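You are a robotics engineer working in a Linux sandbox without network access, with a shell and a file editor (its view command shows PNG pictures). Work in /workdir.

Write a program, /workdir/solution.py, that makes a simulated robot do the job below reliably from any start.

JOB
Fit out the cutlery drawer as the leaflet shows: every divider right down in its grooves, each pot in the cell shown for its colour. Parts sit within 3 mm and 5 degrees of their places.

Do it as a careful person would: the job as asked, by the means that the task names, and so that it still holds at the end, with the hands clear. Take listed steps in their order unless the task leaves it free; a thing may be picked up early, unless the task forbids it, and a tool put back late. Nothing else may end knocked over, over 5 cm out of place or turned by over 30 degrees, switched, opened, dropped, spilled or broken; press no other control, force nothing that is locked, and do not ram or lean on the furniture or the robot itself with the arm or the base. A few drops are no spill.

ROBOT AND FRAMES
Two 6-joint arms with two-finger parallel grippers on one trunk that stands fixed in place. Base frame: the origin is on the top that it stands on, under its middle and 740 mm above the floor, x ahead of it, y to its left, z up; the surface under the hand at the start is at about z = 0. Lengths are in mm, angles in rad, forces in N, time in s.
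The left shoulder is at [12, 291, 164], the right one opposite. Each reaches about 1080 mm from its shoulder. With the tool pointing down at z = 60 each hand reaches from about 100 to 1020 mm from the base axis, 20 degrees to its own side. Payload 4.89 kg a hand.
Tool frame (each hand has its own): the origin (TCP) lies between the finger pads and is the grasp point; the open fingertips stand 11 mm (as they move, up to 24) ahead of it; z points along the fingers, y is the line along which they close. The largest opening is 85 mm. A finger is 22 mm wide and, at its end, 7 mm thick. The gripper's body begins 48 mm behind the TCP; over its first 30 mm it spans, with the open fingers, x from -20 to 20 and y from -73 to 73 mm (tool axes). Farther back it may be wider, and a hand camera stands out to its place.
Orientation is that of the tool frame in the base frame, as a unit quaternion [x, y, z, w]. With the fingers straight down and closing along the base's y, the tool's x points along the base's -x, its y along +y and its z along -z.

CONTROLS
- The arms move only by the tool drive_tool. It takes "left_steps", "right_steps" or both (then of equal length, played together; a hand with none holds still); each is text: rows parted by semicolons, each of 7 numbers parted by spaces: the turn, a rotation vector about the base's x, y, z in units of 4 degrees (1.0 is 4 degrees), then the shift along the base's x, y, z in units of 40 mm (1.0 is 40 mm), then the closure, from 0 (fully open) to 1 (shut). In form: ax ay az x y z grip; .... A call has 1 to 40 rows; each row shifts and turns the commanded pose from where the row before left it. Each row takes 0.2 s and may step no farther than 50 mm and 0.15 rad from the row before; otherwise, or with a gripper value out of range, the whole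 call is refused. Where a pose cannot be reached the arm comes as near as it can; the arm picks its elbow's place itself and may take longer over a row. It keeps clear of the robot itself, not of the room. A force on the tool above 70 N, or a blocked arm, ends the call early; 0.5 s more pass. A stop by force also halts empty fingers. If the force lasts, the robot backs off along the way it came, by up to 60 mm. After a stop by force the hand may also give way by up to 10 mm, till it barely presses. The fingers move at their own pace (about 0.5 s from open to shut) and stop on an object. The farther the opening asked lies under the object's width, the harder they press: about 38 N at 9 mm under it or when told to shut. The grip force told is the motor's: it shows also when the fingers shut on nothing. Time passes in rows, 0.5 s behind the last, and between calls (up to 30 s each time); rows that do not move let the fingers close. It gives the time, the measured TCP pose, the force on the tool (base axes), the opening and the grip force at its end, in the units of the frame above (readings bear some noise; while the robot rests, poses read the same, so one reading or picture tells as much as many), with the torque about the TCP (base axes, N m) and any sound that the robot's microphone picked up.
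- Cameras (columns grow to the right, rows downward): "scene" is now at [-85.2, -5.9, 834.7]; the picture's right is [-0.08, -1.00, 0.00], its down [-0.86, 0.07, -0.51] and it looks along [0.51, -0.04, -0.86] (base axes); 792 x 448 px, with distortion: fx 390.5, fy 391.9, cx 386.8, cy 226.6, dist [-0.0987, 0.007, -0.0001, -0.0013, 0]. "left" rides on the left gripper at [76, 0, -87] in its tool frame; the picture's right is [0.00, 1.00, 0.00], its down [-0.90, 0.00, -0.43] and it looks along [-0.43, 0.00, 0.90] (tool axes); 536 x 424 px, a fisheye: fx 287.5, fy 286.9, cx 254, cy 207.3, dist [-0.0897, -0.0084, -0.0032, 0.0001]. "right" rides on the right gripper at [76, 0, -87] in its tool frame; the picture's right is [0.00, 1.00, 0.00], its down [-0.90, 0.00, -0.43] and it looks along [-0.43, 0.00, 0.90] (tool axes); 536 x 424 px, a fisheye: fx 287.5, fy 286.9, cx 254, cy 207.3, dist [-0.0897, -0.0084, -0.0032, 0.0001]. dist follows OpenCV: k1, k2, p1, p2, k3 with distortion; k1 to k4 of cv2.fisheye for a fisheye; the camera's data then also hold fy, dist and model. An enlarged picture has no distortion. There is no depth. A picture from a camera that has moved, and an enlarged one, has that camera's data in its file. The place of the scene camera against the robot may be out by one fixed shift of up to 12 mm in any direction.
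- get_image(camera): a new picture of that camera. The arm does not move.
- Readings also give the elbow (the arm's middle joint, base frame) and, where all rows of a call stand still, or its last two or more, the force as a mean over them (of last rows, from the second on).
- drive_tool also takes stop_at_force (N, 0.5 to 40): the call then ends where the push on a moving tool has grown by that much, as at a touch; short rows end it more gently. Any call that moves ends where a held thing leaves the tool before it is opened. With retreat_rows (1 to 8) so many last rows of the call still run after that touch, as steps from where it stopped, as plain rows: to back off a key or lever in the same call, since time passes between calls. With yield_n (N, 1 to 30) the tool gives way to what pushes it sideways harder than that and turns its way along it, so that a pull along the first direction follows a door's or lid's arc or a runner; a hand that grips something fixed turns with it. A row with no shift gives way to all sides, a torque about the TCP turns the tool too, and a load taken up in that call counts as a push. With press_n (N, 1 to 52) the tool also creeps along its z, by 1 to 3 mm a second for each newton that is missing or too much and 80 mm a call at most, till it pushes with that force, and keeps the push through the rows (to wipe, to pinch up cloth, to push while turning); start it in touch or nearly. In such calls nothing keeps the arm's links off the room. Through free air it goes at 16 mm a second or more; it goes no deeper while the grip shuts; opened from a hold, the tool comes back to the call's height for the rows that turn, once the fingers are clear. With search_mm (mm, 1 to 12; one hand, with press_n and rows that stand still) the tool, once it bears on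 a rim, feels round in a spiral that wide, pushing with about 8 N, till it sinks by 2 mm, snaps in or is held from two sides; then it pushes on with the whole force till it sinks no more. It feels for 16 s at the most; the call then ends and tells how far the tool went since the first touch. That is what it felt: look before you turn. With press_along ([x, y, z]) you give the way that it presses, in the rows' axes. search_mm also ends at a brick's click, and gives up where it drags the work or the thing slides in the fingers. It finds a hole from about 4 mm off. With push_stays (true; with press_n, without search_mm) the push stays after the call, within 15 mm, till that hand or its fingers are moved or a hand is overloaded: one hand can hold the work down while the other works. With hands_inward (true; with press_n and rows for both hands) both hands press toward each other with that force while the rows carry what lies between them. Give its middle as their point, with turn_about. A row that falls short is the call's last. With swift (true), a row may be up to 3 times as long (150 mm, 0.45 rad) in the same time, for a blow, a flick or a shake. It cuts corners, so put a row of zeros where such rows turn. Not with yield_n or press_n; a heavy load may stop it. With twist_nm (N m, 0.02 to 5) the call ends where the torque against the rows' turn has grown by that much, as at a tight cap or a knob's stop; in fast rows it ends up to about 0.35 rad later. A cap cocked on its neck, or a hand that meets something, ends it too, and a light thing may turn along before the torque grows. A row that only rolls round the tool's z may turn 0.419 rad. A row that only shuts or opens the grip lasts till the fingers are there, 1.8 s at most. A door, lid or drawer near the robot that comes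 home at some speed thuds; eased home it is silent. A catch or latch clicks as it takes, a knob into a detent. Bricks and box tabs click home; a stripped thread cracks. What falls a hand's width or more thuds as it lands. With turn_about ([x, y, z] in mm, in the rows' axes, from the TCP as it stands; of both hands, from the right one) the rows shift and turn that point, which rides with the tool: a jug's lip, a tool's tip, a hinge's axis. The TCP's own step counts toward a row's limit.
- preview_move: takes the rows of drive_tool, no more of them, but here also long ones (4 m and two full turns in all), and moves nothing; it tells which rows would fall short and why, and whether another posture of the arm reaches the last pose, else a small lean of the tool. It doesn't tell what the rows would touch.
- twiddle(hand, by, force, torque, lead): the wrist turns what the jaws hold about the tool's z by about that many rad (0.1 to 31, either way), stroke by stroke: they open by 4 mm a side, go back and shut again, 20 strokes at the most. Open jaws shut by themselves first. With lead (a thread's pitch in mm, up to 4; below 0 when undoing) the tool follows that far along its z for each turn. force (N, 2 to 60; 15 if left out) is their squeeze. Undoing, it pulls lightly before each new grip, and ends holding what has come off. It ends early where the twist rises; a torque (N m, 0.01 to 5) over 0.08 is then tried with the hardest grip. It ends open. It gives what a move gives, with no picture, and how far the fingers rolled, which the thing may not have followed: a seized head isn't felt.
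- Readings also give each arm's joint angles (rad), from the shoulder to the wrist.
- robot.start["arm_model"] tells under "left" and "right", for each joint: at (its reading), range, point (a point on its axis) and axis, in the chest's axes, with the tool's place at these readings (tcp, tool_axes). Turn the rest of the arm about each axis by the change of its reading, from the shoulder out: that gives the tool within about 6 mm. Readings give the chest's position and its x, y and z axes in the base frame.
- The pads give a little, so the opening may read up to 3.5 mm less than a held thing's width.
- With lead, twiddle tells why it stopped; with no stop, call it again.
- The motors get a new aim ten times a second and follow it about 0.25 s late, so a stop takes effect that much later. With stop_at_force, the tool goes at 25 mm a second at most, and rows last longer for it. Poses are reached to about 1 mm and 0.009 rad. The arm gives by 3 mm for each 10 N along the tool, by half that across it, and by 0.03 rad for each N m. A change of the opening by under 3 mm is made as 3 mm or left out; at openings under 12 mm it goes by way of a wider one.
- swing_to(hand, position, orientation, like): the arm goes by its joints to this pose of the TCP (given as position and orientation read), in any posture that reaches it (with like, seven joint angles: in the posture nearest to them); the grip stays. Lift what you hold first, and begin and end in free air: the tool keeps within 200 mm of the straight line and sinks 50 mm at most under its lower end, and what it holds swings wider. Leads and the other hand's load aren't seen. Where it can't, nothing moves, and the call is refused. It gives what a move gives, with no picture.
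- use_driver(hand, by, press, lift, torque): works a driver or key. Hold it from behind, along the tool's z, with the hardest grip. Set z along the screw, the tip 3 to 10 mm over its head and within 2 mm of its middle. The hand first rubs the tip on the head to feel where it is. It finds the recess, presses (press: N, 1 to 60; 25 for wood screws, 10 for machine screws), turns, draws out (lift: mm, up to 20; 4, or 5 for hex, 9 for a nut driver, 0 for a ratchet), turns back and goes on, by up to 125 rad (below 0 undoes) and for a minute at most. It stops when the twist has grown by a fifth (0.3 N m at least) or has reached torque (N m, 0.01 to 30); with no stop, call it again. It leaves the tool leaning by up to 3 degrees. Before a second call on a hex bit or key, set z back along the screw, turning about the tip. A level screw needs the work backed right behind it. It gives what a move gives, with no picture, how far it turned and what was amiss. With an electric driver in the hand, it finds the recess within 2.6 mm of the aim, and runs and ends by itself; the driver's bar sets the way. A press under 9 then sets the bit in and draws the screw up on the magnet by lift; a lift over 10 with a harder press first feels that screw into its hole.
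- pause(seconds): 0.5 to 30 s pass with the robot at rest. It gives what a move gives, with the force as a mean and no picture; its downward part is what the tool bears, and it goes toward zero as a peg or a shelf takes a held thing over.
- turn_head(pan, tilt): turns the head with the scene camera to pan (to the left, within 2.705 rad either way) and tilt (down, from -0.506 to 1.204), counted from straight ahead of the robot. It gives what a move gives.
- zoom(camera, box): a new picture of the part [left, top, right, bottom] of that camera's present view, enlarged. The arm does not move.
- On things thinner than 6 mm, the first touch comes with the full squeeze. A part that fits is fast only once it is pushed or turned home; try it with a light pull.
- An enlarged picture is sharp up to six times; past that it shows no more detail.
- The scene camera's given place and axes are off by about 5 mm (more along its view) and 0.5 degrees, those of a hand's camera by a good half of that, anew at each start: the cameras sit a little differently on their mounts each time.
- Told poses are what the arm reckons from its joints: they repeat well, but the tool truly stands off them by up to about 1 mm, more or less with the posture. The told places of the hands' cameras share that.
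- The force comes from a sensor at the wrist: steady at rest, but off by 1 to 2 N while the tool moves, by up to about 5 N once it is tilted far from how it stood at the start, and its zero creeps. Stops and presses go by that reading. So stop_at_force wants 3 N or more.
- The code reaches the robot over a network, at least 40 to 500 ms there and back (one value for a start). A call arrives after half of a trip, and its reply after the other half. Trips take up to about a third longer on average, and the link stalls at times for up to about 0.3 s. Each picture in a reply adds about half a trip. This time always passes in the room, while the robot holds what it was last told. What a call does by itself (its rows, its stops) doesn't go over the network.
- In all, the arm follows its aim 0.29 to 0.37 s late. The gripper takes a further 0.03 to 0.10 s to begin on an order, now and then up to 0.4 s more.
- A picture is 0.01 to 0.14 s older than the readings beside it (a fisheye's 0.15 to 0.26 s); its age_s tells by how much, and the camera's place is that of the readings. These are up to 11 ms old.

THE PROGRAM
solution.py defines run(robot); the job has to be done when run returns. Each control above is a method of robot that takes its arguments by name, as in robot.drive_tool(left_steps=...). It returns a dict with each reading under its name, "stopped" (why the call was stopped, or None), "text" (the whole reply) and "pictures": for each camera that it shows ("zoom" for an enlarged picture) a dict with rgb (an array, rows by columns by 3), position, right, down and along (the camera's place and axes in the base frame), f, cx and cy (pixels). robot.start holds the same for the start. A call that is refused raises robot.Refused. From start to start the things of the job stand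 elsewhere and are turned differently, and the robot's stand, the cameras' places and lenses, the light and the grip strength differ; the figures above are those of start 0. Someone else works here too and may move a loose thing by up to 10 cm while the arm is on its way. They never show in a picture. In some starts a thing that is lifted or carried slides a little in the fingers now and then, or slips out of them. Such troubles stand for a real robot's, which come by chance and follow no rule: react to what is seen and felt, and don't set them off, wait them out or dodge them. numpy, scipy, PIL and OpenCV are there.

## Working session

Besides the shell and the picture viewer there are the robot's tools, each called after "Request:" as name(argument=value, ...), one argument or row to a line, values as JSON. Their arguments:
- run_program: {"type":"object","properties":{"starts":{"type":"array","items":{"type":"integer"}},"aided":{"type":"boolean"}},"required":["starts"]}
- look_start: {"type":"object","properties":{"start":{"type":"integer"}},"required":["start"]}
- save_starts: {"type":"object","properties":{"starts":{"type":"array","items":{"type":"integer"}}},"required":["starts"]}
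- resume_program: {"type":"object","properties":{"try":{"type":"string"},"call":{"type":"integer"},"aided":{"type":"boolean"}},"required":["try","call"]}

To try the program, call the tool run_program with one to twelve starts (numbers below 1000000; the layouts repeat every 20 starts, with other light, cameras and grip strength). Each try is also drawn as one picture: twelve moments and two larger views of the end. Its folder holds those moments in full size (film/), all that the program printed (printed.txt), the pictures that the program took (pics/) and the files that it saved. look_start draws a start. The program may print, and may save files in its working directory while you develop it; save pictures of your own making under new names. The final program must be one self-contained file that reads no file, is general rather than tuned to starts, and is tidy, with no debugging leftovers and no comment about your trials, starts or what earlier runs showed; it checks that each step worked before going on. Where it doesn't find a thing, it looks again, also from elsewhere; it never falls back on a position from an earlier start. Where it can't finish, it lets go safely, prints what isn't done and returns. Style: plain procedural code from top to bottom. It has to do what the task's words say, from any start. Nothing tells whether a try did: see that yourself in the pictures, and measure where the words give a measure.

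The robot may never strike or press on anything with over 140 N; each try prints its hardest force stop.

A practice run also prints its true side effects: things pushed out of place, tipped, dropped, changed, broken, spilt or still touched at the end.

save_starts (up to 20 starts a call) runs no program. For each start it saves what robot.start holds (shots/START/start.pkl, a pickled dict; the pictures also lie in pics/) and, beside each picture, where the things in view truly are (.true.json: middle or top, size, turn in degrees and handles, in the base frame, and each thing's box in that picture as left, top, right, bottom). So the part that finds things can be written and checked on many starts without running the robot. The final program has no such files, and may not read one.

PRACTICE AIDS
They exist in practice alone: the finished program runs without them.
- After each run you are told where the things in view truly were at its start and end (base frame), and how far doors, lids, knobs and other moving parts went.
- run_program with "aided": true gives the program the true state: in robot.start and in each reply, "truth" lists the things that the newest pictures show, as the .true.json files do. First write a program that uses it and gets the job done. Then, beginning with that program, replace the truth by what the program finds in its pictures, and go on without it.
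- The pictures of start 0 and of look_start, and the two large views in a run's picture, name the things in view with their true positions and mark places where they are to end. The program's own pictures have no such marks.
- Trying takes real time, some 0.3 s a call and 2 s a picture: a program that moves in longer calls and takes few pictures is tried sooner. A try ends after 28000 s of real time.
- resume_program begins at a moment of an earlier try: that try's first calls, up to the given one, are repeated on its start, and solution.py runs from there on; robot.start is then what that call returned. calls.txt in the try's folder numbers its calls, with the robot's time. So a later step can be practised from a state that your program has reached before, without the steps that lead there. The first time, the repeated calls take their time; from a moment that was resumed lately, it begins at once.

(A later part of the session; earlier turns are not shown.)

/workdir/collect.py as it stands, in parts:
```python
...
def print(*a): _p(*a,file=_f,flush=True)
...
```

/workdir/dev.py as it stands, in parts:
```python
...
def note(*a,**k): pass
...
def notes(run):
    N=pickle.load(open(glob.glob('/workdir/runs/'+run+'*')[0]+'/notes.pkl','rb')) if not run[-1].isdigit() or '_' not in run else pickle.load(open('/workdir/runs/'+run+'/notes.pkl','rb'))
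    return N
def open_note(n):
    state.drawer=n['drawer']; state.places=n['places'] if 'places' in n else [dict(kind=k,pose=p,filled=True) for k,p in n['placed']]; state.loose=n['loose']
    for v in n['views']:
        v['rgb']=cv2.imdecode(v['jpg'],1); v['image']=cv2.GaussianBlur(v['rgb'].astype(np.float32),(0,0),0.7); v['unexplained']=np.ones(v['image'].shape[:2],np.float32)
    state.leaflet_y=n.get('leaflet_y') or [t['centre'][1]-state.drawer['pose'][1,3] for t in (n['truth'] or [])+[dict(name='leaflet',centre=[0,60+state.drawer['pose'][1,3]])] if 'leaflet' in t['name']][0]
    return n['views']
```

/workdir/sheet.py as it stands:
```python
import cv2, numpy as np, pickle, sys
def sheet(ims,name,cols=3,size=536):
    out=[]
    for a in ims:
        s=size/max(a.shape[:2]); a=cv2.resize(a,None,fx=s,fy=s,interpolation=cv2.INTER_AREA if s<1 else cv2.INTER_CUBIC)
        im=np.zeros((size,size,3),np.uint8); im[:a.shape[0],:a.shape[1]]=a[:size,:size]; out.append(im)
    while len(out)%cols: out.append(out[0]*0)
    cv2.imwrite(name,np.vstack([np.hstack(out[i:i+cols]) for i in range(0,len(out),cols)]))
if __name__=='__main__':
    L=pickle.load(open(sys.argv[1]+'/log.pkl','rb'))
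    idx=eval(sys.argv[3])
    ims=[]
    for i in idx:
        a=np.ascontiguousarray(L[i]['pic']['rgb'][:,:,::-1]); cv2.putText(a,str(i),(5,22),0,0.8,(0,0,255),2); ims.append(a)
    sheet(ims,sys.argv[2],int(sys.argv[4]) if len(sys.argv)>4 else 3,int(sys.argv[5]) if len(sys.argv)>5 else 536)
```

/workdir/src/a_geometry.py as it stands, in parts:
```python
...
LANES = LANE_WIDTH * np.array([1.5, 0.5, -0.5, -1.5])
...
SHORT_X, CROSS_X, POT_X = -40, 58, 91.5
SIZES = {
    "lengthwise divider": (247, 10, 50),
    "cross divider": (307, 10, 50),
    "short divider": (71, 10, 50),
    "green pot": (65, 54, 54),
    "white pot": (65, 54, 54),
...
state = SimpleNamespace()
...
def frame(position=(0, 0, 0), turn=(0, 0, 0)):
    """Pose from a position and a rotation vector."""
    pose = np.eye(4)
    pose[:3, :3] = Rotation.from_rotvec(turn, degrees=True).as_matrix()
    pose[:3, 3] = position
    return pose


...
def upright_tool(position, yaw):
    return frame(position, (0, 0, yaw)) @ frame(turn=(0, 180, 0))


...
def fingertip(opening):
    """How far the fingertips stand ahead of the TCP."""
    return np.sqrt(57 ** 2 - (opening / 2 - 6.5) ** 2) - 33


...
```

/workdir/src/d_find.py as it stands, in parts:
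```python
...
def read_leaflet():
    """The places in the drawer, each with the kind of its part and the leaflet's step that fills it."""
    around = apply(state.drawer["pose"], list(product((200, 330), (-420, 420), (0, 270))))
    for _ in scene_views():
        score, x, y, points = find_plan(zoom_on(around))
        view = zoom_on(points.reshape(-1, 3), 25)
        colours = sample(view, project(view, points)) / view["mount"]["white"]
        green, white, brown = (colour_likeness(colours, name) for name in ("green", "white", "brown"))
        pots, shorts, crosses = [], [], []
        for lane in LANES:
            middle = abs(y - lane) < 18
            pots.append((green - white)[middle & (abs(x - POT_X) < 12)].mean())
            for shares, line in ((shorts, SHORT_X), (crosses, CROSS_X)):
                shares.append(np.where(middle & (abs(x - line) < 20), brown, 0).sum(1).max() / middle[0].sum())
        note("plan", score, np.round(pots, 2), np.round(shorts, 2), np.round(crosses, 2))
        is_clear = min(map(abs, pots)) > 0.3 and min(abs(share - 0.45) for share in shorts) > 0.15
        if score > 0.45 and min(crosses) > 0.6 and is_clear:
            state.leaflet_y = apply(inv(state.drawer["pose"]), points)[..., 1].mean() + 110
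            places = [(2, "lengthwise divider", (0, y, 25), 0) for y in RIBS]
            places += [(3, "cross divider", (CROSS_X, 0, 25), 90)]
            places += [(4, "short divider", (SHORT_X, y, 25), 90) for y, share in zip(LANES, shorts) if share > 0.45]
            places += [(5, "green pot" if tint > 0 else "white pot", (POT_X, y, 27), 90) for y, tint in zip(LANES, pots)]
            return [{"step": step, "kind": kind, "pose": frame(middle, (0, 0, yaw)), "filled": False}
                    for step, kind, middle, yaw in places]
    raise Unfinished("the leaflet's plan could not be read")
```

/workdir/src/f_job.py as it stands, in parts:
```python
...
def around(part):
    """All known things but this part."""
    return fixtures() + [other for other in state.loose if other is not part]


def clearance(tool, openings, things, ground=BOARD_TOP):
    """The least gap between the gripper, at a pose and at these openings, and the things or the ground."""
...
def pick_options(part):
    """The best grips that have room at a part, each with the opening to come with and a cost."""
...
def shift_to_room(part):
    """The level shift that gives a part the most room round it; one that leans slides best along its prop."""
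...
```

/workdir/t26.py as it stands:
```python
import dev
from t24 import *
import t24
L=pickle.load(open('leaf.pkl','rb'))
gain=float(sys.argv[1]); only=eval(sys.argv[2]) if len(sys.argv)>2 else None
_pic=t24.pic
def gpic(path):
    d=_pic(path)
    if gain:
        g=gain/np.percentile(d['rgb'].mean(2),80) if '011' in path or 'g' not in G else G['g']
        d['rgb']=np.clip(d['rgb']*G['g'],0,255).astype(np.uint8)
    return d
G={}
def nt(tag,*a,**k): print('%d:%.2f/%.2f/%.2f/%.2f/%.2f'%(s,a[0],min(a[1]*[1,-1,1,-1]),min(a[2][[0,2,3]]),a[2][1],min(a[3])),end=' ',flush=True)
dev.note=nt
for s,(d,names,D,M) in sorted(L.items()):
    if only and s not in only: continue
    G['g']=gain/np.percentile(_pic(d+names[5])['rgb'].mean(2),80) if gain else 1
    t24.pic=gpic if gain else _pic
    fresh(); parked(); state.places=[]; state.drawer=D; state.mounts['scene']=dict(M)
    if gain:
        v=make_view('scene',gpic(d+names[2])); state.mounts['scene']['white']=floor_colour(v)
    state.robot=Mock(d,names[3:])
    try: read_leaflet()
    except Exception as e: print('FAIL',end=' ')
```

```bash
cd /workdir && python - <<'EOF'
s=open('src/d_find.py').read()
a=s.index('        pots, shorts, crosses = [], [], []'); b=s.index('            state.leaflet_y =')
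new='''        pots = [(green - white)[(abs(y - lane) < 18) & (abs(x - POT_X) < 12)].mean() for lane in LANES]
        profiles = np.array([brown[:, abs(y[0] - lane) < 18].mean(1) for lane in LANES])
        profiles -= np.median(profiles, axis=1, keepdims=True)
        shorts, crosses = (profiles[:, abs(x[:, 0] - line) < 20].max(1) for line in (SHORT_X, CROSS_X))
        note("plan", score, np.round(pots, 2), np.round(shorts, 2), np.round(crosses, 2))
        if score > 0.5 and min(map(abs, pots)) > 0.3 and min(crosses) > 0.25 and min(abs(shorts / crosses - 0.45)) > 0.2:
'''
s=s[:a]+new+s[b:]
s=s.replace('for y, share in zip(LANES, shorts) if share > 0.45]','for y in LANES[shorts / crosses > 0.45]]')
open('src/d_find.py','w').write(s)
EOF
export OMP_NUM_THREADS=1 OPENBLAS_NUM_THREADS=1; (python t26.py 0 "[0,5,7,12,16,26,30,46,104]" > o1.txt;  python t26.py 60 "[0,5,7,12,16,26,30,46,104]" >> o1.txt &) ; time python t26.py 340 "[1,5,7,12,26,30,41,44,48,104,107]" > o2.txt; sleep 5; cat o1.txt | sed 's/0\././g'; echo; echo; cat o2.txt | sed 's/0\././g'; echo; cat runs/036_start11/log.txt | cut -c1-210 | head -70
```

```text
0:.77/.98/.98/.00/.98 5:.73/.98/.93/.01/.92 7:.72/.98/.90/.01/.90 12:.72/.98/.94/.00/.94 16:.72/.67/.90/.01/.90 26:.72/.98/.98/.00/.98 30:.72/.98/.93/.00/.93 46:.70/.96/.92/.01/.92 104:.73/.98/.91/.00/.91 0:.77/.98/.95/.00/.95 5:.74/.98/.91/.01/.90 7:.72/.98/.90/.01/.89 12:.72/.98/.91/.00/.90 16:.73/.79/.93/.01/.93 26:.72/.98/.95/.01/.95 30:.73/.98/.93/.00/.93 46:.71/.98/.94/.01/.94 104:.74/.98/.88/.00/.88 

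1:.68/.98/.89/.02/.89 5:.62/.98/.85/.02/.83 7:.57/.98/.67/.01/.67 12:.66/.98/.78/.00/.74 26:.45/.98/.24/.02/.37 FAIL 30:.65/.98/.68/.02/.68 41:.67/.98/.86/.01/.86 44:.64/.98/.94/.00/.93 48:.67/.98/.83/.02/.83 104:.65/.98/.85/.00/.83 107:.64/.98/.84/.01/.84 
[0] plan t=9 call 9 cpu 7: 0.7270506024360657 [ 0.98 -0.8   0.98 -0.8 ] [1.   0.03 1.   1.  ]
[1] calibrated t=34 call 18 cpu 11: right [375.38  85.18  20.     0.04  -0.03  -0.14] [-0.22  0.89 -0.2   0.39  0.25  0.1 ] [0.77, 0.8, 0.8]
[2] calibrated t=59 call 29 cpu 14: left [375.36  84.79  19.98   0.04  -0.07   0.15] [ 2.06  1.45 -3.67 -0.14  0.03 -0.04] [0.8, 0.8, 0.78]
[3] survey t=87 call 42 cpu 34: [364.59 369.77  20.19] False
      length [370.5 394.8  37.5] yaw 0.1 tilt 0.1 support 0.79 merit 0.79 err [ 0.5 -0.2  0.5] true yaw -90.0 tilt 0
      length [370.7 304.8  37. ] yaw 0.2 tilt 0.0 support 0.77 merit 0.77 err [ 0.7 -0.2  0. ] true yaw -90.0 tilt 0
      length [370.8 349.9  37.1] yaw 0.2 tilt 0.2 support 0.77 merit 0.77 err [ 0.8 -0.1  0.1] true yaw -90.0 tilt 0
      cross  [370.7 439.7  37.2] yaw 0.2 tilt 0.3 support 0.76 merit 0.76 err [ 0.7 -0.3  0.2] true yaw 0.0 tilt 0
      cross  [371.1 489.4  36.7] yaw 0.2 tilt 0.1 support 0.35 merit 0.27 err [ 1.1 49.4 -0.3] true yaw 0.0 tilt 0
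[4] grip t=87 call 44 cpu 35: 0.7 left 10 28 [  0.     0.   -18.98   0.     0.     0.  ]
      length [370.7 304.8  37. ] yaw 0.2 tilt 0.0 support 0.77 merit 0.77 err [ 0.7 -0.2  0. ] true yaw -90.0 tilt 0
[5] close look t=115 call 48 cpu 36: 0.9599665781470383 [ 0.32  0.06 -0.09 -0.06  0.05  0.01]
      length [371.  304.9  36.9] yaw 0.2 tilt 0.1 support 0.81 err [ 1.  -0.1 -0.1] true yaw -90.0 tilt 0
[6] drawer seen t=139 call 62 cpu 36: [0.79, 0.75, 0.73] [ 0.06 -0.14 -0.25 -0.02 -0.05  0.03] [-0.12 -0.48  0.43 -0.04  0.    0.02] [-0.15  0.49 -0.13 -0.04  0.07 -0.12]
[7] held t=139 call 62 cpu 37: [0.81, 0.88, 0.75] [-0.2   0.4   1.28 -0.05  0.21  0.2 ]
      length [376.9   7.8 125.2] yaw 0.5 tilt 0.4 support 0.83 err [ 0.9 -0.2  0.2] true yaw -90.0 tilt 1
[8] settled t=152 call 70 cpu 37: [ 0.59 -0.03  0.11 -0.37  0.08  0.42]
[9] lowered t=156 call 71 cpu 37: 0.5 [-0.61 -0.13  0.   -0.37 -0.04  0.3 ] [0.1, 0.0, 1.2] [-0.05, 0.07, 0.19]
[10] seated t=162 call 78 cpu 38: 0.85 0.87 0.96 lengthwise divider [ 0.43  0.45 -0.24  0.52  0.12 -0.02]
[11] inspect t=162 call 78 cpu 38: [ 0.43  0.45 -0.24  0.52  0.12 -0.02]
      length [375.8   7.9  44.8] yaw 0.1 tilt 0.5 support 0.87 err [ 0.8 -0.1 -0.2] true yaw -90.0 tilt 0
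[12] grip t=171 call 83 cpu 39: 0.7 left 10 28 [  0.     0.   -18.98   0.     0.     0.  ]
      length [370.8 349.9  37.1] yaw 0.2 tilt 0.2 support 0.77 merit 0.77 err [ 0.8 -0.1  0.1] true yaw -90.0 tilt 0
[13] close look t=177 call 87 cpu 39: 0.9696720334745588 [ 0.4   0.09 -0.15  0.04  0.13 -0.05]
      length [371.2 349.9  37. ] yaw 0.1 tilt 0.2 support 0.82 err [ 1.2 -0.1 -0. ] true yaw -90.0 tilt 0
[14] drawer seen t=201 call 101 cpu 40: [0.8, 0.77, 0.8] [-0.02 -0.25  0.02  0.06 -0.03  0.07] [ 0.26 -0.45  0.52 -0.03 -0.02  0.02] [-0.15  0.57  0.18 -0.04  0.06 -0.13]
[15] held t=201 call 101 cpu 40: [0.81, 0.82, 0.72] [-0.72  0.11 -0.21  0.01  0.06  0.16]
      length [374.   85.6 122.3] yaw -0.0 tilt 0.1 support 0.79 err [-0.  -0.4  0.3] true yaw -90.0 tilt 0
[16] settled t=214 call 109 cpu 40: [ 0.05 -0.16 -0.2   0.22  0.    0.34]
[17] lowered t=218 call 110 cpu 40: 0.1 [-0.55 -0.16  0.    0.22  0.23  0.22] [0.3, 0.2, 2.0] [0.0, 0.17, 0.09]
[18] seated t=223 call 117 cpu 42: 0.81 0.83 0.97 lengthwise divider [ 0.24 -0.03 -0.54  0.02  0.39 -0.12]
[19] inspect t=223 call 117 cpu 42: [ 0.24 -0.03 -0.54  0.02  0.39 -0.12]
      length [375.7  84.8  44.5] yaw -0.0 tilt 0.4 support 0.83 err [ 0.7 -0.2 -0.5] true yaw -90.0 tilt 0
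[20] grip t=233 call 122 cpu 42: 0.7 left 10 28 [  0.     0.   -18.98   0.     0.     0.  ]
      length [370.5 394.8  37.5] yaw 0.1 tilt 0.1 support 0.79 merit 0.79 err [ 0.5 -0.2  0.5] true yaw -90.0 tilt 0
[21] close look t=239 call 126 cpu 42: 0.9712178160746893 [ 0.43  0.34 -0.15 -0.01  0.1  -0.  ]
      length [370.9 395.2  37.3] yaw 0.1 tilt 0.1 support 0.82 err [0.9 0.2 0.3] true yaw -90.0 tilt 0
[22] mishap t=254 call 133 cpu 42: DROPPED lengthwise divider at [374. 214. 146.]
[23] survey t=291 call 146 cpu 73: [374.39 213.99 146.  ] True
      length [369.5 251.3  37.7] yaw 0.2 tilt 0.1 support 0.69 merit 0.63 err [ 0.5 -5.7  0.7] true yaw -90.0 tilt 12
      length [343.9 423.2  42.7] yaw 48.8 tilt 110.4 support 0.46 merit 0.45 err [-25.1 166.2   5.7] true yaw -90.0 tilt 12
      length [390.8 403.1 101.3] yaw 178.7 tilt 141.5 support 0.47 merit 0.44 err [ 21.8 146.1  64.3] true yaw -90.0 tilt 12
      length [354.4 412.1  44. ] yaw -7.3 tilt 37.9 support 0.40 merit 0.40 err [-14.6 155.1   7. ] true yaw -90.0 tilt 12
      cross  [338.4 260.8  37.7] yaw 0.1 tilt 0.6 support 0.38 merit 0.38 err [ -31.6 -179.2    0.7] true yaw 0.0 tilt 0
      length [348.5 283.3  36.8] yaw -179.9 tilt 0.1 support 0.25 merit 0.25 err [-20.5  26.3  -0.2] true yaw -90.0 tilt 12
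      cross  [533.1 333.9  37. ] yaw 14.4 tilt 0.0 support 0.22 merit 0.22 err [ 163.1 -106.1   -0. ] true yaw 0.0 tilt 0
      length [205.5 403.3  36.7] yaw -89.9 tilt 0.1 support 0.22 merit 0.22 err [-163.5  146.3   -0.3] true yaw -90.0 tilt 12
[24] nudge t=291 call 147 cpu 79: [22.37 39.05  0.  ] False -3.1947400408549242 [ 431.21  253.99   86.32    0.     -0.   -164.81]
      length [369.5 251.3  37.7] yaw 0.2 tilt 0.1 support 0.69 merit 0.63 err [ 0.5 -5.7  0.7] true yaw -90.0 tilt 12
[25] mishap t=334 call 154 cpu 79: a lengthwise divider left the fingers no room
[26] survey t=374 call 168 cpu 126: [369.46 251.34  37.69] True
      cross  [370.4 440.1  36.3] yaw 0.2 tilt 0.2 support 0.74 merit 0.74 err [ 0.4  0.1 -0.7] true yaw 0.0 tilt 0
      length [369.7 256.8  37.2] yaw 0.1 tilt 12.3 support 0.77 merit 0.77 err [ 0.7 -0.2  0.2] true yaw -90.0 tilt 12
      length [424.6 421.8  32.9] yaw 0.3 tilt 152.2 support 0.47 merit 0.43 err [ 55.6 164.8  -4.1] true yaw -90.0 tilt 12
      length [368.4 251.8  94. ] yaw 1.2 tilt 162.5 support 0.38 merit 0.38 err [-0.6 -5.2 57. ] true yaw -90.0 tilt 12
      length [401.5 411.4  74.3] yaw 179.6 tilt 28.2 support 0.37 merit 0.36 err [ 32.5 154.4  37.3] true yaw -90.0 tilt 12
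      length [205.7 385.3  36.7] yaw -89.8 tilt 0.0 support 0.22 merit 0.22 err [-163.3  128.3   -0.3] true yaw -90.0 tilt 12
[27] nudge t=374 call 169 cpu 136: [-23.01  19.25   0.  ] False -2.706658101186065 [431.44 251.61  85.27   0.     0.   -39.91]
      length [369.7 256.8  37.2] yaw 0.1 tilt 12.3 support 0.77 merit 0.77 err [ 0.7 -0.2  0.2] true yaw -90.0 tilt 12
[28] mishap t=422 call 176 cpu 136: a lengthwise divider left the fingers no room
[29] survey t=462 call 189 cpu 176: [369.7  256.82  37.16] True
      cross  [370.4 439.9  36.3] yaw 0.2 tilt 0.2 support 0.77 merit 0.77 err [ 0.4 -0.1 -0.7] true yaw 0.0 tilt 0
      length [370.1 250.8  37.4] yaw 0.2 tilt 0.5 support 0.67 merit 0.66 err [ 1.1 -6.2  0.4] true yaw -90.0 tilt 12
      length [369.7 261.1  37.3] yaw 0.1 tilt 0.2 support 0.52 merit 0.42 err [0.7 4.1 0.3] true yaw -90.0 tilt 12
      length [397.6 430.8  36.7] yaw -179.4 tilt 0.4 support 0.49 merit 0.42 err [ 28.6 173.8  -0.3] true yaw -90.0 tilt 12
[30] nudge t=462 call 190 cpu 186: [22.39 39.03  0.  ] False -2.831261013050124 [431.85 253.69  86.01   0.     0.    60.16]
      length [370.1 250.8  37.4] yaw 0.2 tilt 0.5 support 0.67 merit 0.66 err [ 1.1 -6.2  0.4] true yaw -90.0 tilt 12
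[31] mishap t=511 call 197 cpu 186: a lengthwise divider left the fingers no room
[32] survey t=554 call 211 cpu 238: [370.11 250.79  37.4 ] True
      length [369.8 257.   36.8] yaw 0.2 tilt 12.6 support 0.81 merit 0.81 err [ 0.8 -0.  -0.2] true yaw -90.0 tilt 12
real	0m38.642s
user	0m39.251s
sys	0m0.311s
```

```bash
cd /workdir && grep -A1 nudge runs/036_start11/log.txt | cut -c1-170 | tail -22; cat show.py; python show.py 036_start11 "[32]" 2 700; cp v/a.png v/b.png; grep -n -A1 "nudge\|mishap" runs/036_start13/log.txt | cut -c1-170 | grep -v '^--' | head -50
```

```text
[24] nudge t=291 call 147 cpu 79: [22.37 39.05  0.  ] False -3.1947400408549242 [ 431.21  253.99   86.32    0.     -0.   -164.81]
      length [369.5 251.3  37.7] yaw 0.2 tilt 0.1 support 0.69 merit 0.63 err [ 0.5 -5.7  0.7] true yaw -90.0 tilt 12
--
[27] nudge t=374 call 169 cpu 136: [-23.01  19.25   0.  ] False -2.706658101186065 [431.44 251.61  85.27   0.     0.   -39.91]
      length [369.7 256.8  37.2] yaw 0.1 tilt 12.3 support 0.77 merit 0.77 err [ 0.7 -0.2  0.2] true yaw -90.0 tilt 12
--
[30] nudge t=462 call 190 cpu 186: [22.39 39.03  0.  ] False -2.831261013050124 [431.85 253.69  86.01   0.     0.    60.16]
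      length [370.1 250.8  37.4] yaw 0.2 tilt 0.5 support 0.67 merit 0.66 err [ 1.1 -6.2  0.4] true yaw -90.0 tilt 12
--
[33] nudge t=554 call 212 cpu 247: [-23.05  19.21   0.  ] False -2.8116815698832056 [431.62 251.73  84.81  -0.     0.   140.19]
      length [369.8 257.   36.8] yaw 0.2 tilt 12.6 support 0.81 merit 0.81 err [ 0.8 -0.  -0.2] true yaw -90.0 tilt 12
--
[36] nudge t=645 call 234 cpu 306: [22.4  39.03  0.  ] False -2.885358737666081 [431.49 253.81  86.27   0.     0.    60.14]
      length [369.7 251.1  37.6] yaw 0.1 tilt 0.2 support 0.69 merit 0.69 err [ 0.7 -5.9  0.6] true yaw -90.0 tilt 12
--
[39] nudge t=737 call 256 cpu 369: [-23.03  19.22   0.  ] False -2.770402304048389 [431.7  251.66  84.84   0.     0.   140.15]
      length [369.9 257.   36.9] yaw 0.2 tilt 12.7 support 0.79 merit 0.79 err [ 0.9  0.  -0.1] true yaw -90.0 tilt 12
--
[42] nudge t=826 call 277 cpu 425: [22.36 39.05  0.  ] False -2.842017017982812 [431.56 253.82  85.82   0.     0.    60.2 ]
      length [369.8 250.8  37.2] yaw 0.2 tilt 0.7 support 0.70 merit 0.70 err [ 0.8 -6.2  0.2] true yaw -90.0 tilt 12
from dev import *
N=notes(sys.argv[1]); ims=[]
for i in eval(sys.argv[2]):
    n=N[i]
    for v in open_note(n): ims.append(draw(v,(fixtures() if len(sys.argv)<6 else [])+n['things'],2 if 'dist' in v and 'model' in v else 1.5,'%d %s'%(i,n['tag'])))
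cols=int(sys.argv[3]) if len(sys.argv)>3 else 2; w=int(sys.argv[4]) if len(sys.argv)>4 else 800
out=[]
for a in ims:
    a=cv2.resize(a,(w,int(a.shape[0]*w/a.shape[1])),interpolation=cv2.INTER_AREA); im=np.zeros((int(w*0.8),w,3),np.uint8); im[:a.shape[0]]=a[:len(im)]; out.append(im)
while len(out)%cols: out.append(out[0]*0)
cv2.imwrite('v/a.png',np.vstack([np.hstack(out[i:i+cols]) for i in range(0,len(out),cols)]))
26:[14] mishap t=197 call 90 cpu 39: a lengthwise divider slipped out of the fingers
27-[15] survey t=238 call 103 cpu 78: [370.3  349.8   76.42] True
48:[26] mishap t=349 call 155 cpu 81: DROPPED lengthwise divider at [371. 369. 146.]
49-[27] survey t=393 call 168 cpu 132: [371.43 368.56 145.75] True
53:[28] nudge t=393 call 169 cpu 136: [-60.    0.1   0. ] True 9.152299137052921 [506.22 411.96  56.31  -0.     0.   179.91]
54-      length [364.7 412.2  34.7] yaw -0.1 tilt 70.2 support 0.71 merit 0.71 err [-0.3  0.2 -0.3] true yaw -90.0 tilt 71
55:[29] mishap t=446 call 176 cpu 136: a lengthwise divider left the fingers no room
56-[30] survey t=491 call 190 cpu 187: [364.72 412.19  34.68] True
106:[37] nudge t=936 call 365 cpu 488: [-60.     0.54   0.  ] False 9.914095335222342 [382.42 409.8   56.54  -0.     0.   179.48]
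107-      length [320.5 412.   32.1] yaw -0.5 tilt 70.4 support 0.66 merit 0.57 err [ 0.5  0.  -0.9] true yaw -80.0 tilt 71
108:[38] mishap t=1016 call 372 cpu 488: a lengthwise divider left the fingers no room
109-[39] survey t=1062 call 386 cpu 533: [320.51 412.04  32.13] True
161:[46] nudge t=1482 call 481 cpu 809: [ -8.22 -44.24   0.  ] False 11.969699618343187 [ 319.72  410.41   60.32    0.     -0.   -100.53]
162-      length [319.4 412.1  32. ] yaw -0.5 tilt 70.3 support 0.64 merit 0.55 err [ 0.4  0.1 -1. ] true yaw -80.0 tilt 71
163:[47] mishap t=1534 call 488 cpu 809: a lengthwise divider left the fingers no room
164-[48] survey t=1578 call 502 cpu 854: [319.44 412.11  31.99] True
214:[55] nudge t=2004 call 597 cpu 1133: [ 42.14 -15.78   0.  ] False 8.783713906613507 [319.47 410.3   60.73   0.     0.   -20.52]
215-      length [319.2 412.   32.4] yaw -0.5 tilt 70.1 support 0.65 merit 0.49 err [ 0.2  0.  -0.6] true yaw -80.0 tilt 70
216:[56] mishap t=2058 call 604 cpu 1133: a lengthwise divider left the fingers no room
217-[57] survey t=2105 call 618 cpu 1180: [319.19 412.01  32.41] True
229:[59] nudge t=2176 call 722 cpu 1239: [-60.     0.55   0.  ] False 9.82909325987805 [382.74 409.71  56.46   0.     0.   179.48]
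230-      length [320.8 412.   32. ] yaw -0.5 tilt 70.4 support 0.65 merit 0.65 err [-0.2 -0.  -1. ] true yaw -80.0 tilt 71
231:[60] mishap t=2256 call 729 cpu 1239: a lengthwise divider left the fingers no room
232-[61] survey t=2302 call 743 cpu 1289: [320.83 411.95  32.03] True
242:[63] nudge t=2376 call 770 cpu 1343: [ -8.23 -44.24   0.  ] False 12.054810758775803 [ 319.8   410.31   60.53   -0.     -0.   -100.54]
243-      length [319.5 412.   32.2] yaw -0.5 tilt 70.7 support 0.67 merit 0.65 err [ 0.5 -0.   0.2] true yaw -80.0 tilt 71
244:[64] mishap t=2431 call 777 cpu 1343: a lengthwise divider left the fingers no room
245-[65] survey t=2476 call 791 cpu 1392: [319.51 411.97  32.19] True
294:[72] mishap t=2904 call 873 cpu 1668: no lengthwise divider was found
```

View /workdir/v/b.png

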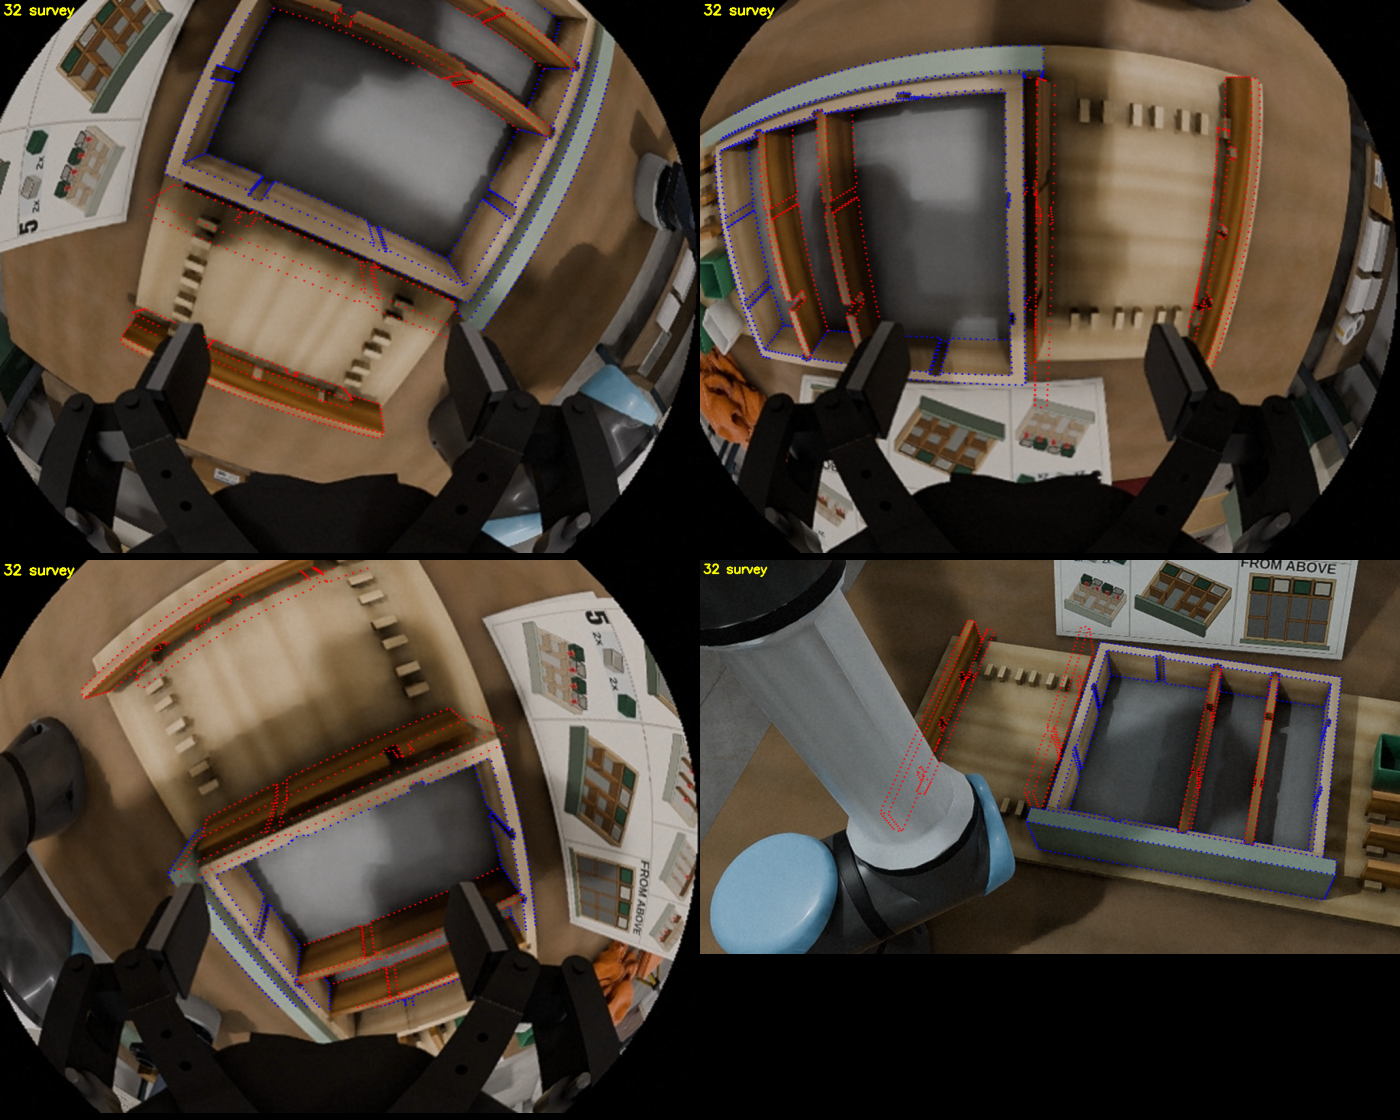

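```bash
cd /workdir && python show.py 036_start13 "[61]" 2 700 x; sed -n 49,64p runs/036_start13/log.txt | cut -c1-150; cat x_res.py x_drop2.py; ls runs/036_start13/*.pkl runs/036_start11/*.pkl | sed 's/.*state//;s/.pkl//' | tr '\n' ' '
```

```text
[27] survey t=393 call 168 cpu 132: [371.43 368.56 145.75] True
      length [364.7 412.2  34.7] yaw -0.1 tilt 70.2 support 0.71 merit 0.71 err [-0.3  0.2 -0.3] true yaw -90.0 tilt 71
      length [385.3 421.8  81.7] yaw -0.1 tilt 148.1 support 0.47 merit 0.40 err [20.3  9.8 46.7] true yaw -90.0 tilt 71
      length [341.1 444.2  37.7] yaw 180.0 tilt 0.5 support 0.48 merit 0.36 err [-23.9  32.2   2.7] true yaw -90.0 tilt 71
[28] nudge t=393 call 169 cpu 136: [-60.    0.1   0. ] True 9.152299137052921 [506.22 411.96  56.31  -0.     0.   179.91]
      length [364.7 412.2  34.7] yaw -0.1 tilt 70.2 support 0.71 merit 0.71 err [-0.3  0.2 -0.3] true yaw -90.0 tilt 71
[29] mishap t=446 call 176 cpu 136: a lengthwise divider left the fingers no room
[30] survey t=491 call 190 cpu 187: [364.72 412.19  34.68] True
      length [320.3 412.   32.8] yaw -0.6 tilt 68.8 support 0.62 merit 0.53 err [ 0.3 -0.  -0.2] true yaw -80.0 tilt 71
      length [347.9 445.   36.6] yaw -180.0 tilt 0.0 support 0.50 merit 0.32 err [27.9 33.   3.6] true yaw -80.0 tilt 71
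      length [374.7 434.4  81.2] yaw -0.2 tilt 154.0 support 0.38 merit 0.31 err [54.7 22.4 48.2] true yaw -80.0 tilt 71
      length [379.8 424.9  83.1] yaw 0.4 tilt 24.5 support 0.35 merit 0.35 err [59.8 12.9 50.1] true yaw -80.0 tilt 71
      cross  [371.2 488.9  37. ] yaw -0.1 tilt 0.1 support 0.25 merit 0.24 err [ 1.2 46.9 -0. ] true yaw 0.0 tilt 7
      length [405.  420.4  36.8] yaw -167.9 tilt 0.0 support 0.24 merit 0.24 err [85.   8.4  3.8] true yaw -80.0 tilt 71
[31] survey t=567 call 203 cpu 240: [365.29 369.66  20.  ] False
      length [320.5 412.   32.1] yaw -0.5 tilt 70.4 support 0.66 merit 0.57 err [ 0.5  0.  -0.9] true yaw -80.0 tilt 71


# ======== dev: resume ========
def resume(robot, path):
    vars(state).update(pickle.load(open(path, "rb")), robot=robot)
    state.reading = robot.pause(seconds=0.5)
    look("scene")


# ======== dev: drop parts on purpose ========
_rng = np.random.default_rng()
_drops = [0]
_take = take
def take(hand, option):
    _take(hand, option)
    grip = state.held[hand]; kind = grip["kind"]
    done = sum(p["filled"] for p in state.places)
    if _drops[0] == done + 1 or _rng.random() > {"lengthwise divider": 0.3, "cross divider": 0.6}.get(kind, 0.4):
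        return
    _drops[0] = done + 1
    place = next(p for p in state.places if p["kind"] == kind and not p["filled"])
    move(hand, at_height(tool_pose(hand), TRAVEL_HEIGHT))
    yaw = split(hand, tool_pose(hand))[5]
    goals = [at_height(seated_at(place)["pose"] @ same @ grip["pose"], TRAVEL_HEIGHT) for same in SYMMETRIES[kind][:2]]
    goal = min(goals, key=lambda g: abs(split(hand, g)[5] - yaw))
    way = way_between(hand, tool_pose(hand), goal, 28, 6.5)[:37]
    k = int(_rng.integers(0, max(1, len(way) - 1)))
    rows = rows_through(hand, way[:k + 3])[hand + "_steps"].split("; ")
    state.closure[hand] = float(1 - min(85, grip["width"] + 12) / 85)
    rows = rows[:k] + [r.rsplit(" ", 1)[0] + " %.3f" % state.closure[hand] for r in rows[k:]]
    del state.held[hand]
    state.reading = state.robot.drive_tool(**{hand + "_steps": "; ".join(rows)})
    state.astray = (way[min(k, len(way) - 1)] @ inv(grip["pose"]))[:3, 3]
    raise Mishap(f"DROPPED {kind} at {state.astray.round()}")
runs/036_start11/notes 0042 0044 0083 0122 0133 0146 0154 0168 0176 0189 0197 0211 0219 0233 0241 0255 0263 0276 0284 runs/036_start13/notes 0042 0044 0079 0090 0103 0105 0144 0155 0168 0176 0190 0203 0216 0229 0245 0258 0271 0372 0386 0399 0412 0425 0441 0454 0467 0488 0502 0515 0528 0541 0557 0570 0583 0604 0618 0631 0729 0743 0756 0777 0791 0804 0817 0830 0846 0859 0872 0873 
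```

View /workdir/v/a.png

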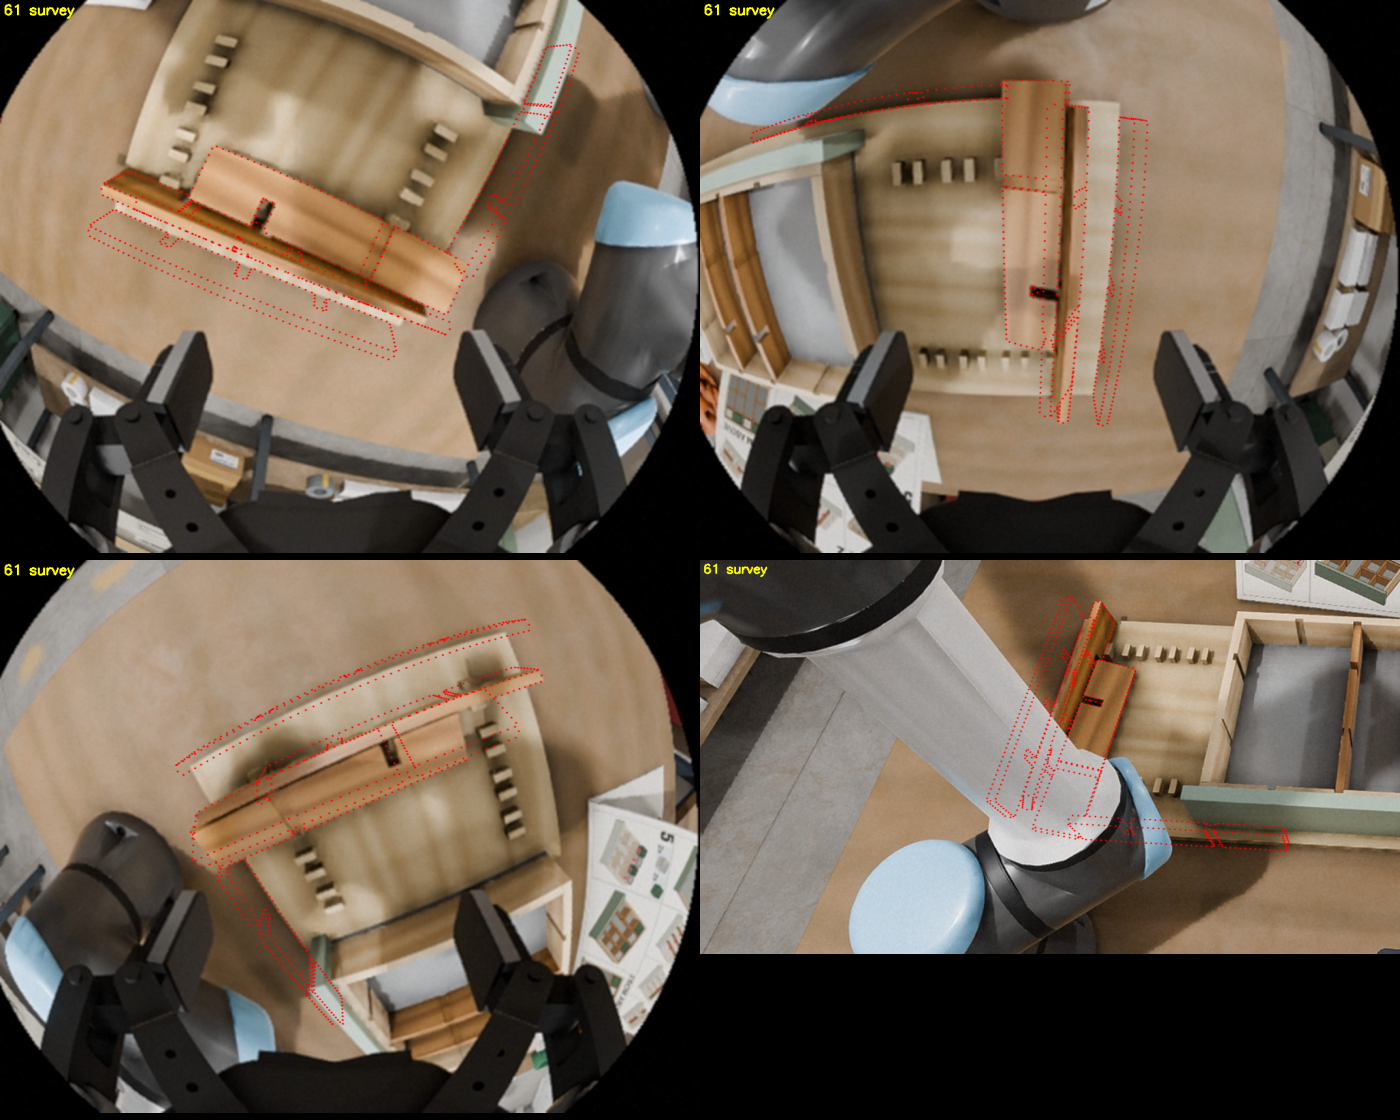

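```bash
cd /workdir && sed -n 95,108p runs/036_start13/log.txt | cut -c1-140; sed -n 217,230p runs/036_start13/log.txt | cut -c1-140; cat > t28.py <<'EOF'
from dev import *
N=notes('036_start13')
for i in (37,59):
    n=N[i]; open_note(n); part=n['things'][0]; state.failed=[]; state.held={}
    print([ (t['kind'][:5],t['pose'][:3,3].round(),round(t['merit'],2)) for t in state.loose])
    state.loose.append(part)
    O=pick_options(part)
    print(len(O))
    for o in sorted(O,key=lambda o:o['cost'])[:8]: print(round(o['cost'],1),o['grip']['width'],o['tool'][:3,3].round(),o['tool'][:3,2].round(2),o['opening'])
    pose,size,shift=part['pose'],np.array(SIZES[part['kind']]),shift_to_room(part)
    way, tip = shift / norm(shift), frame((0, 0, -fingertip(0)))
    yaws = np.degrees(np.arctan2(way[1], way[0])) + np.arange(0, 360, 45)
    behind = pose[:3, 3] - way * (0.5 / max(abs(way @ pose[:3, :3]) / size) + 18) - (0, 0, 2)
    print(shift,behind)
    for aside, lean, yaw in product((0, -8, 8), (0, -15, 15), yaws[:4:2]):
        tool=frame(behind + np.cross((0, 0, aside), way), lean * way) @ upright_tool((0, 0, 0), yaw) @ tip
        print(aside,lean,round(yaw),'%.1f %.1f'%(min(clearance(frame(share * shift) @ tool, [0], around(part)) for share in (0, 0.5, 1)),clearance(tool,[0],[part])),end=' | ')
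    print()
EOF
python t28.py; awk '$1>=271 && $1<=372 {print $4}' runs/036_start13/calls.txt | uniq -c | tr '\n' ' '
```

```text
      length [ 579.1 -305.9   76.7] yaw -58.6 tilt 121.5 support 0.40 merit 0.40 err [ 205.1 -312.9   31.7] true yaw -90.0 tilt 0
      cross  [ 399.9 -105.    36.9] yaw -0.1 tilt 0.4 support 0.31 merit 0.29 err [  29.9 -547.    -0.1] true yaw 0.0 tilt 7
      cross  [ 348.  -283.8   37.2] yaw 89.1 tilt 0.2 support 0.25 merit 0.25 err [ -22.  -725.8    0.2] true yaw 0.0 tilt 7
      length [ 402.7 -115.7   36.9] yaw -0.2 tilt 0.4 support 0.25 merit 0.25 err [  28.7 -122.7   -8.1] true yaw -90.0 tilt 0
      length [ 241.7 -226.9   37. ] yaw -124.3 tilt 0.0 support 0.19 merit 0.19 err [-132.3 -233.9   -8. ] true yaw -90.0 tilt 0
[36] survey t=936 call 271 cpu 484: [ 174.43 -165.03   20.  ] False
      cross  [ 205.5 -127.5   37. ] yaw 89.9 tilt 0.9 support 0.51 merit 0.25 err [-164.5 -569.5    0. ] true yaw 0.0 tilt 7
      length [351.4 -84.9  14.3] yaw -0.0 tilt 97.9 support 0.47 merit 0.47 err [-22.6 -91.9 -30.7] true yaw -90.0 tilt 0
      length [ 370.6 -167.9   23.8] yaw -0.3 tilt 89.6 support 0.46 merit 0.40 err [  -3.4 -174.9  -21.2] true yaw -90.0 tilt 0
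      cross  [215.6 -68.7  35.6] yaw 89.9 tilt 0.6 support 0.35 merit 0.20 err [-154.4 -510.7   -1.4] true yaw 0.0 tilt 7
      length [ 304.3 -246.6   37. ] yaw -90.3 tilt 0.2 support 0.28 merit 0.28 err [ -69.7 -253.6   -8. ] true yaw -90.0 tilt 0
[37] nudge t=936 call 365 cpu 488: [-60.     0.54   0.  ] False 9.914095335222342 [382.42 409.8   56.54  -0.     0.   179.48]
      length [320.5 412.   32.1] yaw -0.5 tilt 70.4 support 0.66 merit 0.57 err [ 0.5  0.  -0.9] true yaw -80.0 tilt 71
[38] mishap t=1016 call 372 cpu 488: a lengthwise divider left the fingers no room
[57] survey t=2105 call 618 cpu 1180: [319.19 412.01  32.41] True
      length [398.2 444.7  36.8] yaw 179.9 tilt 0.4 support 0.47 merit 0.33 err [77.2 32.7  3.8] true yaw -80.0 tilt 71
      length [407.3 407.8  33.8] yaw -0.7 tilt 85.9 support 0.36 merit 0.36 err [86.3 -4.2  0.8] true yaw -80.0 tilt 71
      length [370.4 425.2  82.6] yaw 0.0 tilt 155.6 support 0.36 merit 0.35 err [49.4 13.2 49.6] true yaw -80.0 tilt 71
      length [416.8 434.3  82.1] yaw -0.2 tilt 153.8 support 0.35 merit 0.29 err [95.8 22.3 49.1] true yaw -80.0 tilt 71
      length [205.5 286.6  37.1] yaw 90.0 tilt 0.5 support 0.31 merit 0.31 err [-115.5 -125.4    4.1] true yaw -80.0 tilt 71
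      cross  [370.5 488.8  37.2] yaw -0.1 tilt 0.1 support 0.24 merit 0.24 err [ 0.5 46.8  0.2] true yaw 0.0 tilt 7
[58] survey t=2176 call 631 cpu 1234: [365.04 369.16  20.  ] False
      length [320.8 412.   32. ] yaw -0.5 tilt 70.4 support 0.65 merit 0.65 err [-0.2 -0.  -1. ] true yaw -80.0 tilt 71
      cross  [370.  444.2  37.6] yaw -0.1 tilt 0.6 support 0.51 merit 0.51 err [-0.   2.2  0.6] true yaw 0.0 tilt 7
      length [393.  422.4  81.7] yaw 0.1 tilt 149.2 support 0.41 merit 0.36 err [72.  10.4 48.7] true yaw -80.0 tilt 71
      length [375.7 424.9  94.9] yaw 0.0 tilt 149.6 support 0.34 merit 0.33 err [54.7 12.9 61.9] true yaw -80.0 tilt 71
[59] nudge t=2176 call 722 cpu 1239: [-60.     0.55   0.  ] False 9.82909325987805 [382.74 409.71  56.46   0.     0.   179.48]
      length [320.8 412.   32. ] yaw -0.5 tilt 70.4 support 0.65 merit 0.65 err [-0.2 -0.  -1. ] true yaw -80.0 tilt 71
[('cross', array([371., 439.,  37.]), np.float64(0.72))]
6
16.2 50.000000000000036 [192. 409.  51.] [ 0.67  0.23 -0.71] 68.00000000000003
16.2 50.0 [192. 409.  51.] [ 0.67  0.23 -0.71] 68.0
16.5 50.000000000000036 [197. 408.  54.] [ 0.45  0.29 -0.85] 68.00000000000003
16.5 50.0 [197. 408.  54.] [ 0.45  0.29 -0.85] 68.0
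17.6 50.000000000000036 [192. 408.  54.] [ 0.67  0.23 -0.71] 68.00000000000003
17.6 50.0 [192. 408.  54.] [ 0.67  0.23 -0.71] 68.0
[-60.     0.54   0.  ] [422.33 411.12  30.13]
0 0 179 7.1 -3.8 | 0 0 269 8.0 -4.9 | 0 -15 179 11.7 -2.0 | 0 -15 269 12.2 -2.1 | 0 15 179 -0.4 -4.6 | 0 15 269 0.9 -3.4 | -8 0 179 1.6 -4.8 | -8 0 269 3.6 -3.2 | -8 -15 179 3.7 -4.7 | -8 -15 269 4.2 -4.8 | -8 15 179 -1.1 -4.2 | -8 15 269 -3.1 -4.5 | 8 0 179 7.2 -1.1 | 8 0 269 13.5 -2.2 | 8 -15 179 16.3 0.7 | 8 -15 269 15.3 0.6 | 8 15 179 -1.2 -2.7 | 8 15 269 2.2 -4.8 | 
[('cross', array([371., 439.,  37.]), np.float64(0.72))]
4
16.4 50.000000000000036 [192. 409.  51.] [ 0.67  0.23 -0.71] 68.00000000000003
16.4 50.0 [192. 409.  51.] [ 0.67  0.23 -0.71] 68.0
17.8 50.000000000000036 [193. 408.  54.] [ 0.67  0.23 -0.71] 68.00000000000003
17.8 50.0 [193. 408.  54.] [ 0.67  0.23 -0.71] 68.0
[-60.     0.55   0.  ] [422.97 411.03  30.03]
0 0 179 7.0 -3.8 | 0 0 269 7.9 -4.9 | 0 -15 179 11.8 -2.0 | 0 -15 269 12.3 -2.1 | 0 15 179 -0.5 -4.6 | 0 15 269 0.8 -3.4 | -8 0 179 1.7 -4.8 | -8 0 269 3.7 -3.2 | -8 -15 179 3.8 -4.7 | -8 -15 269 4.3 -4.8 | -8 15 179 -1.0 -4.2 | -8 15 269 -2.5 -4.5 | 8 0 179 7.1 -1.1 | 8 0 269 13.5 -2.2 | 8 -15 179 16.2 0.7 | 8 -15 269 15.2 0.6 | 8 15 179 -1.3 -2.8 | 8 15 269 2.2 -4.8 | 
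      1 zoom      94 preview_move       6 drive_tool       1 get_image 
```

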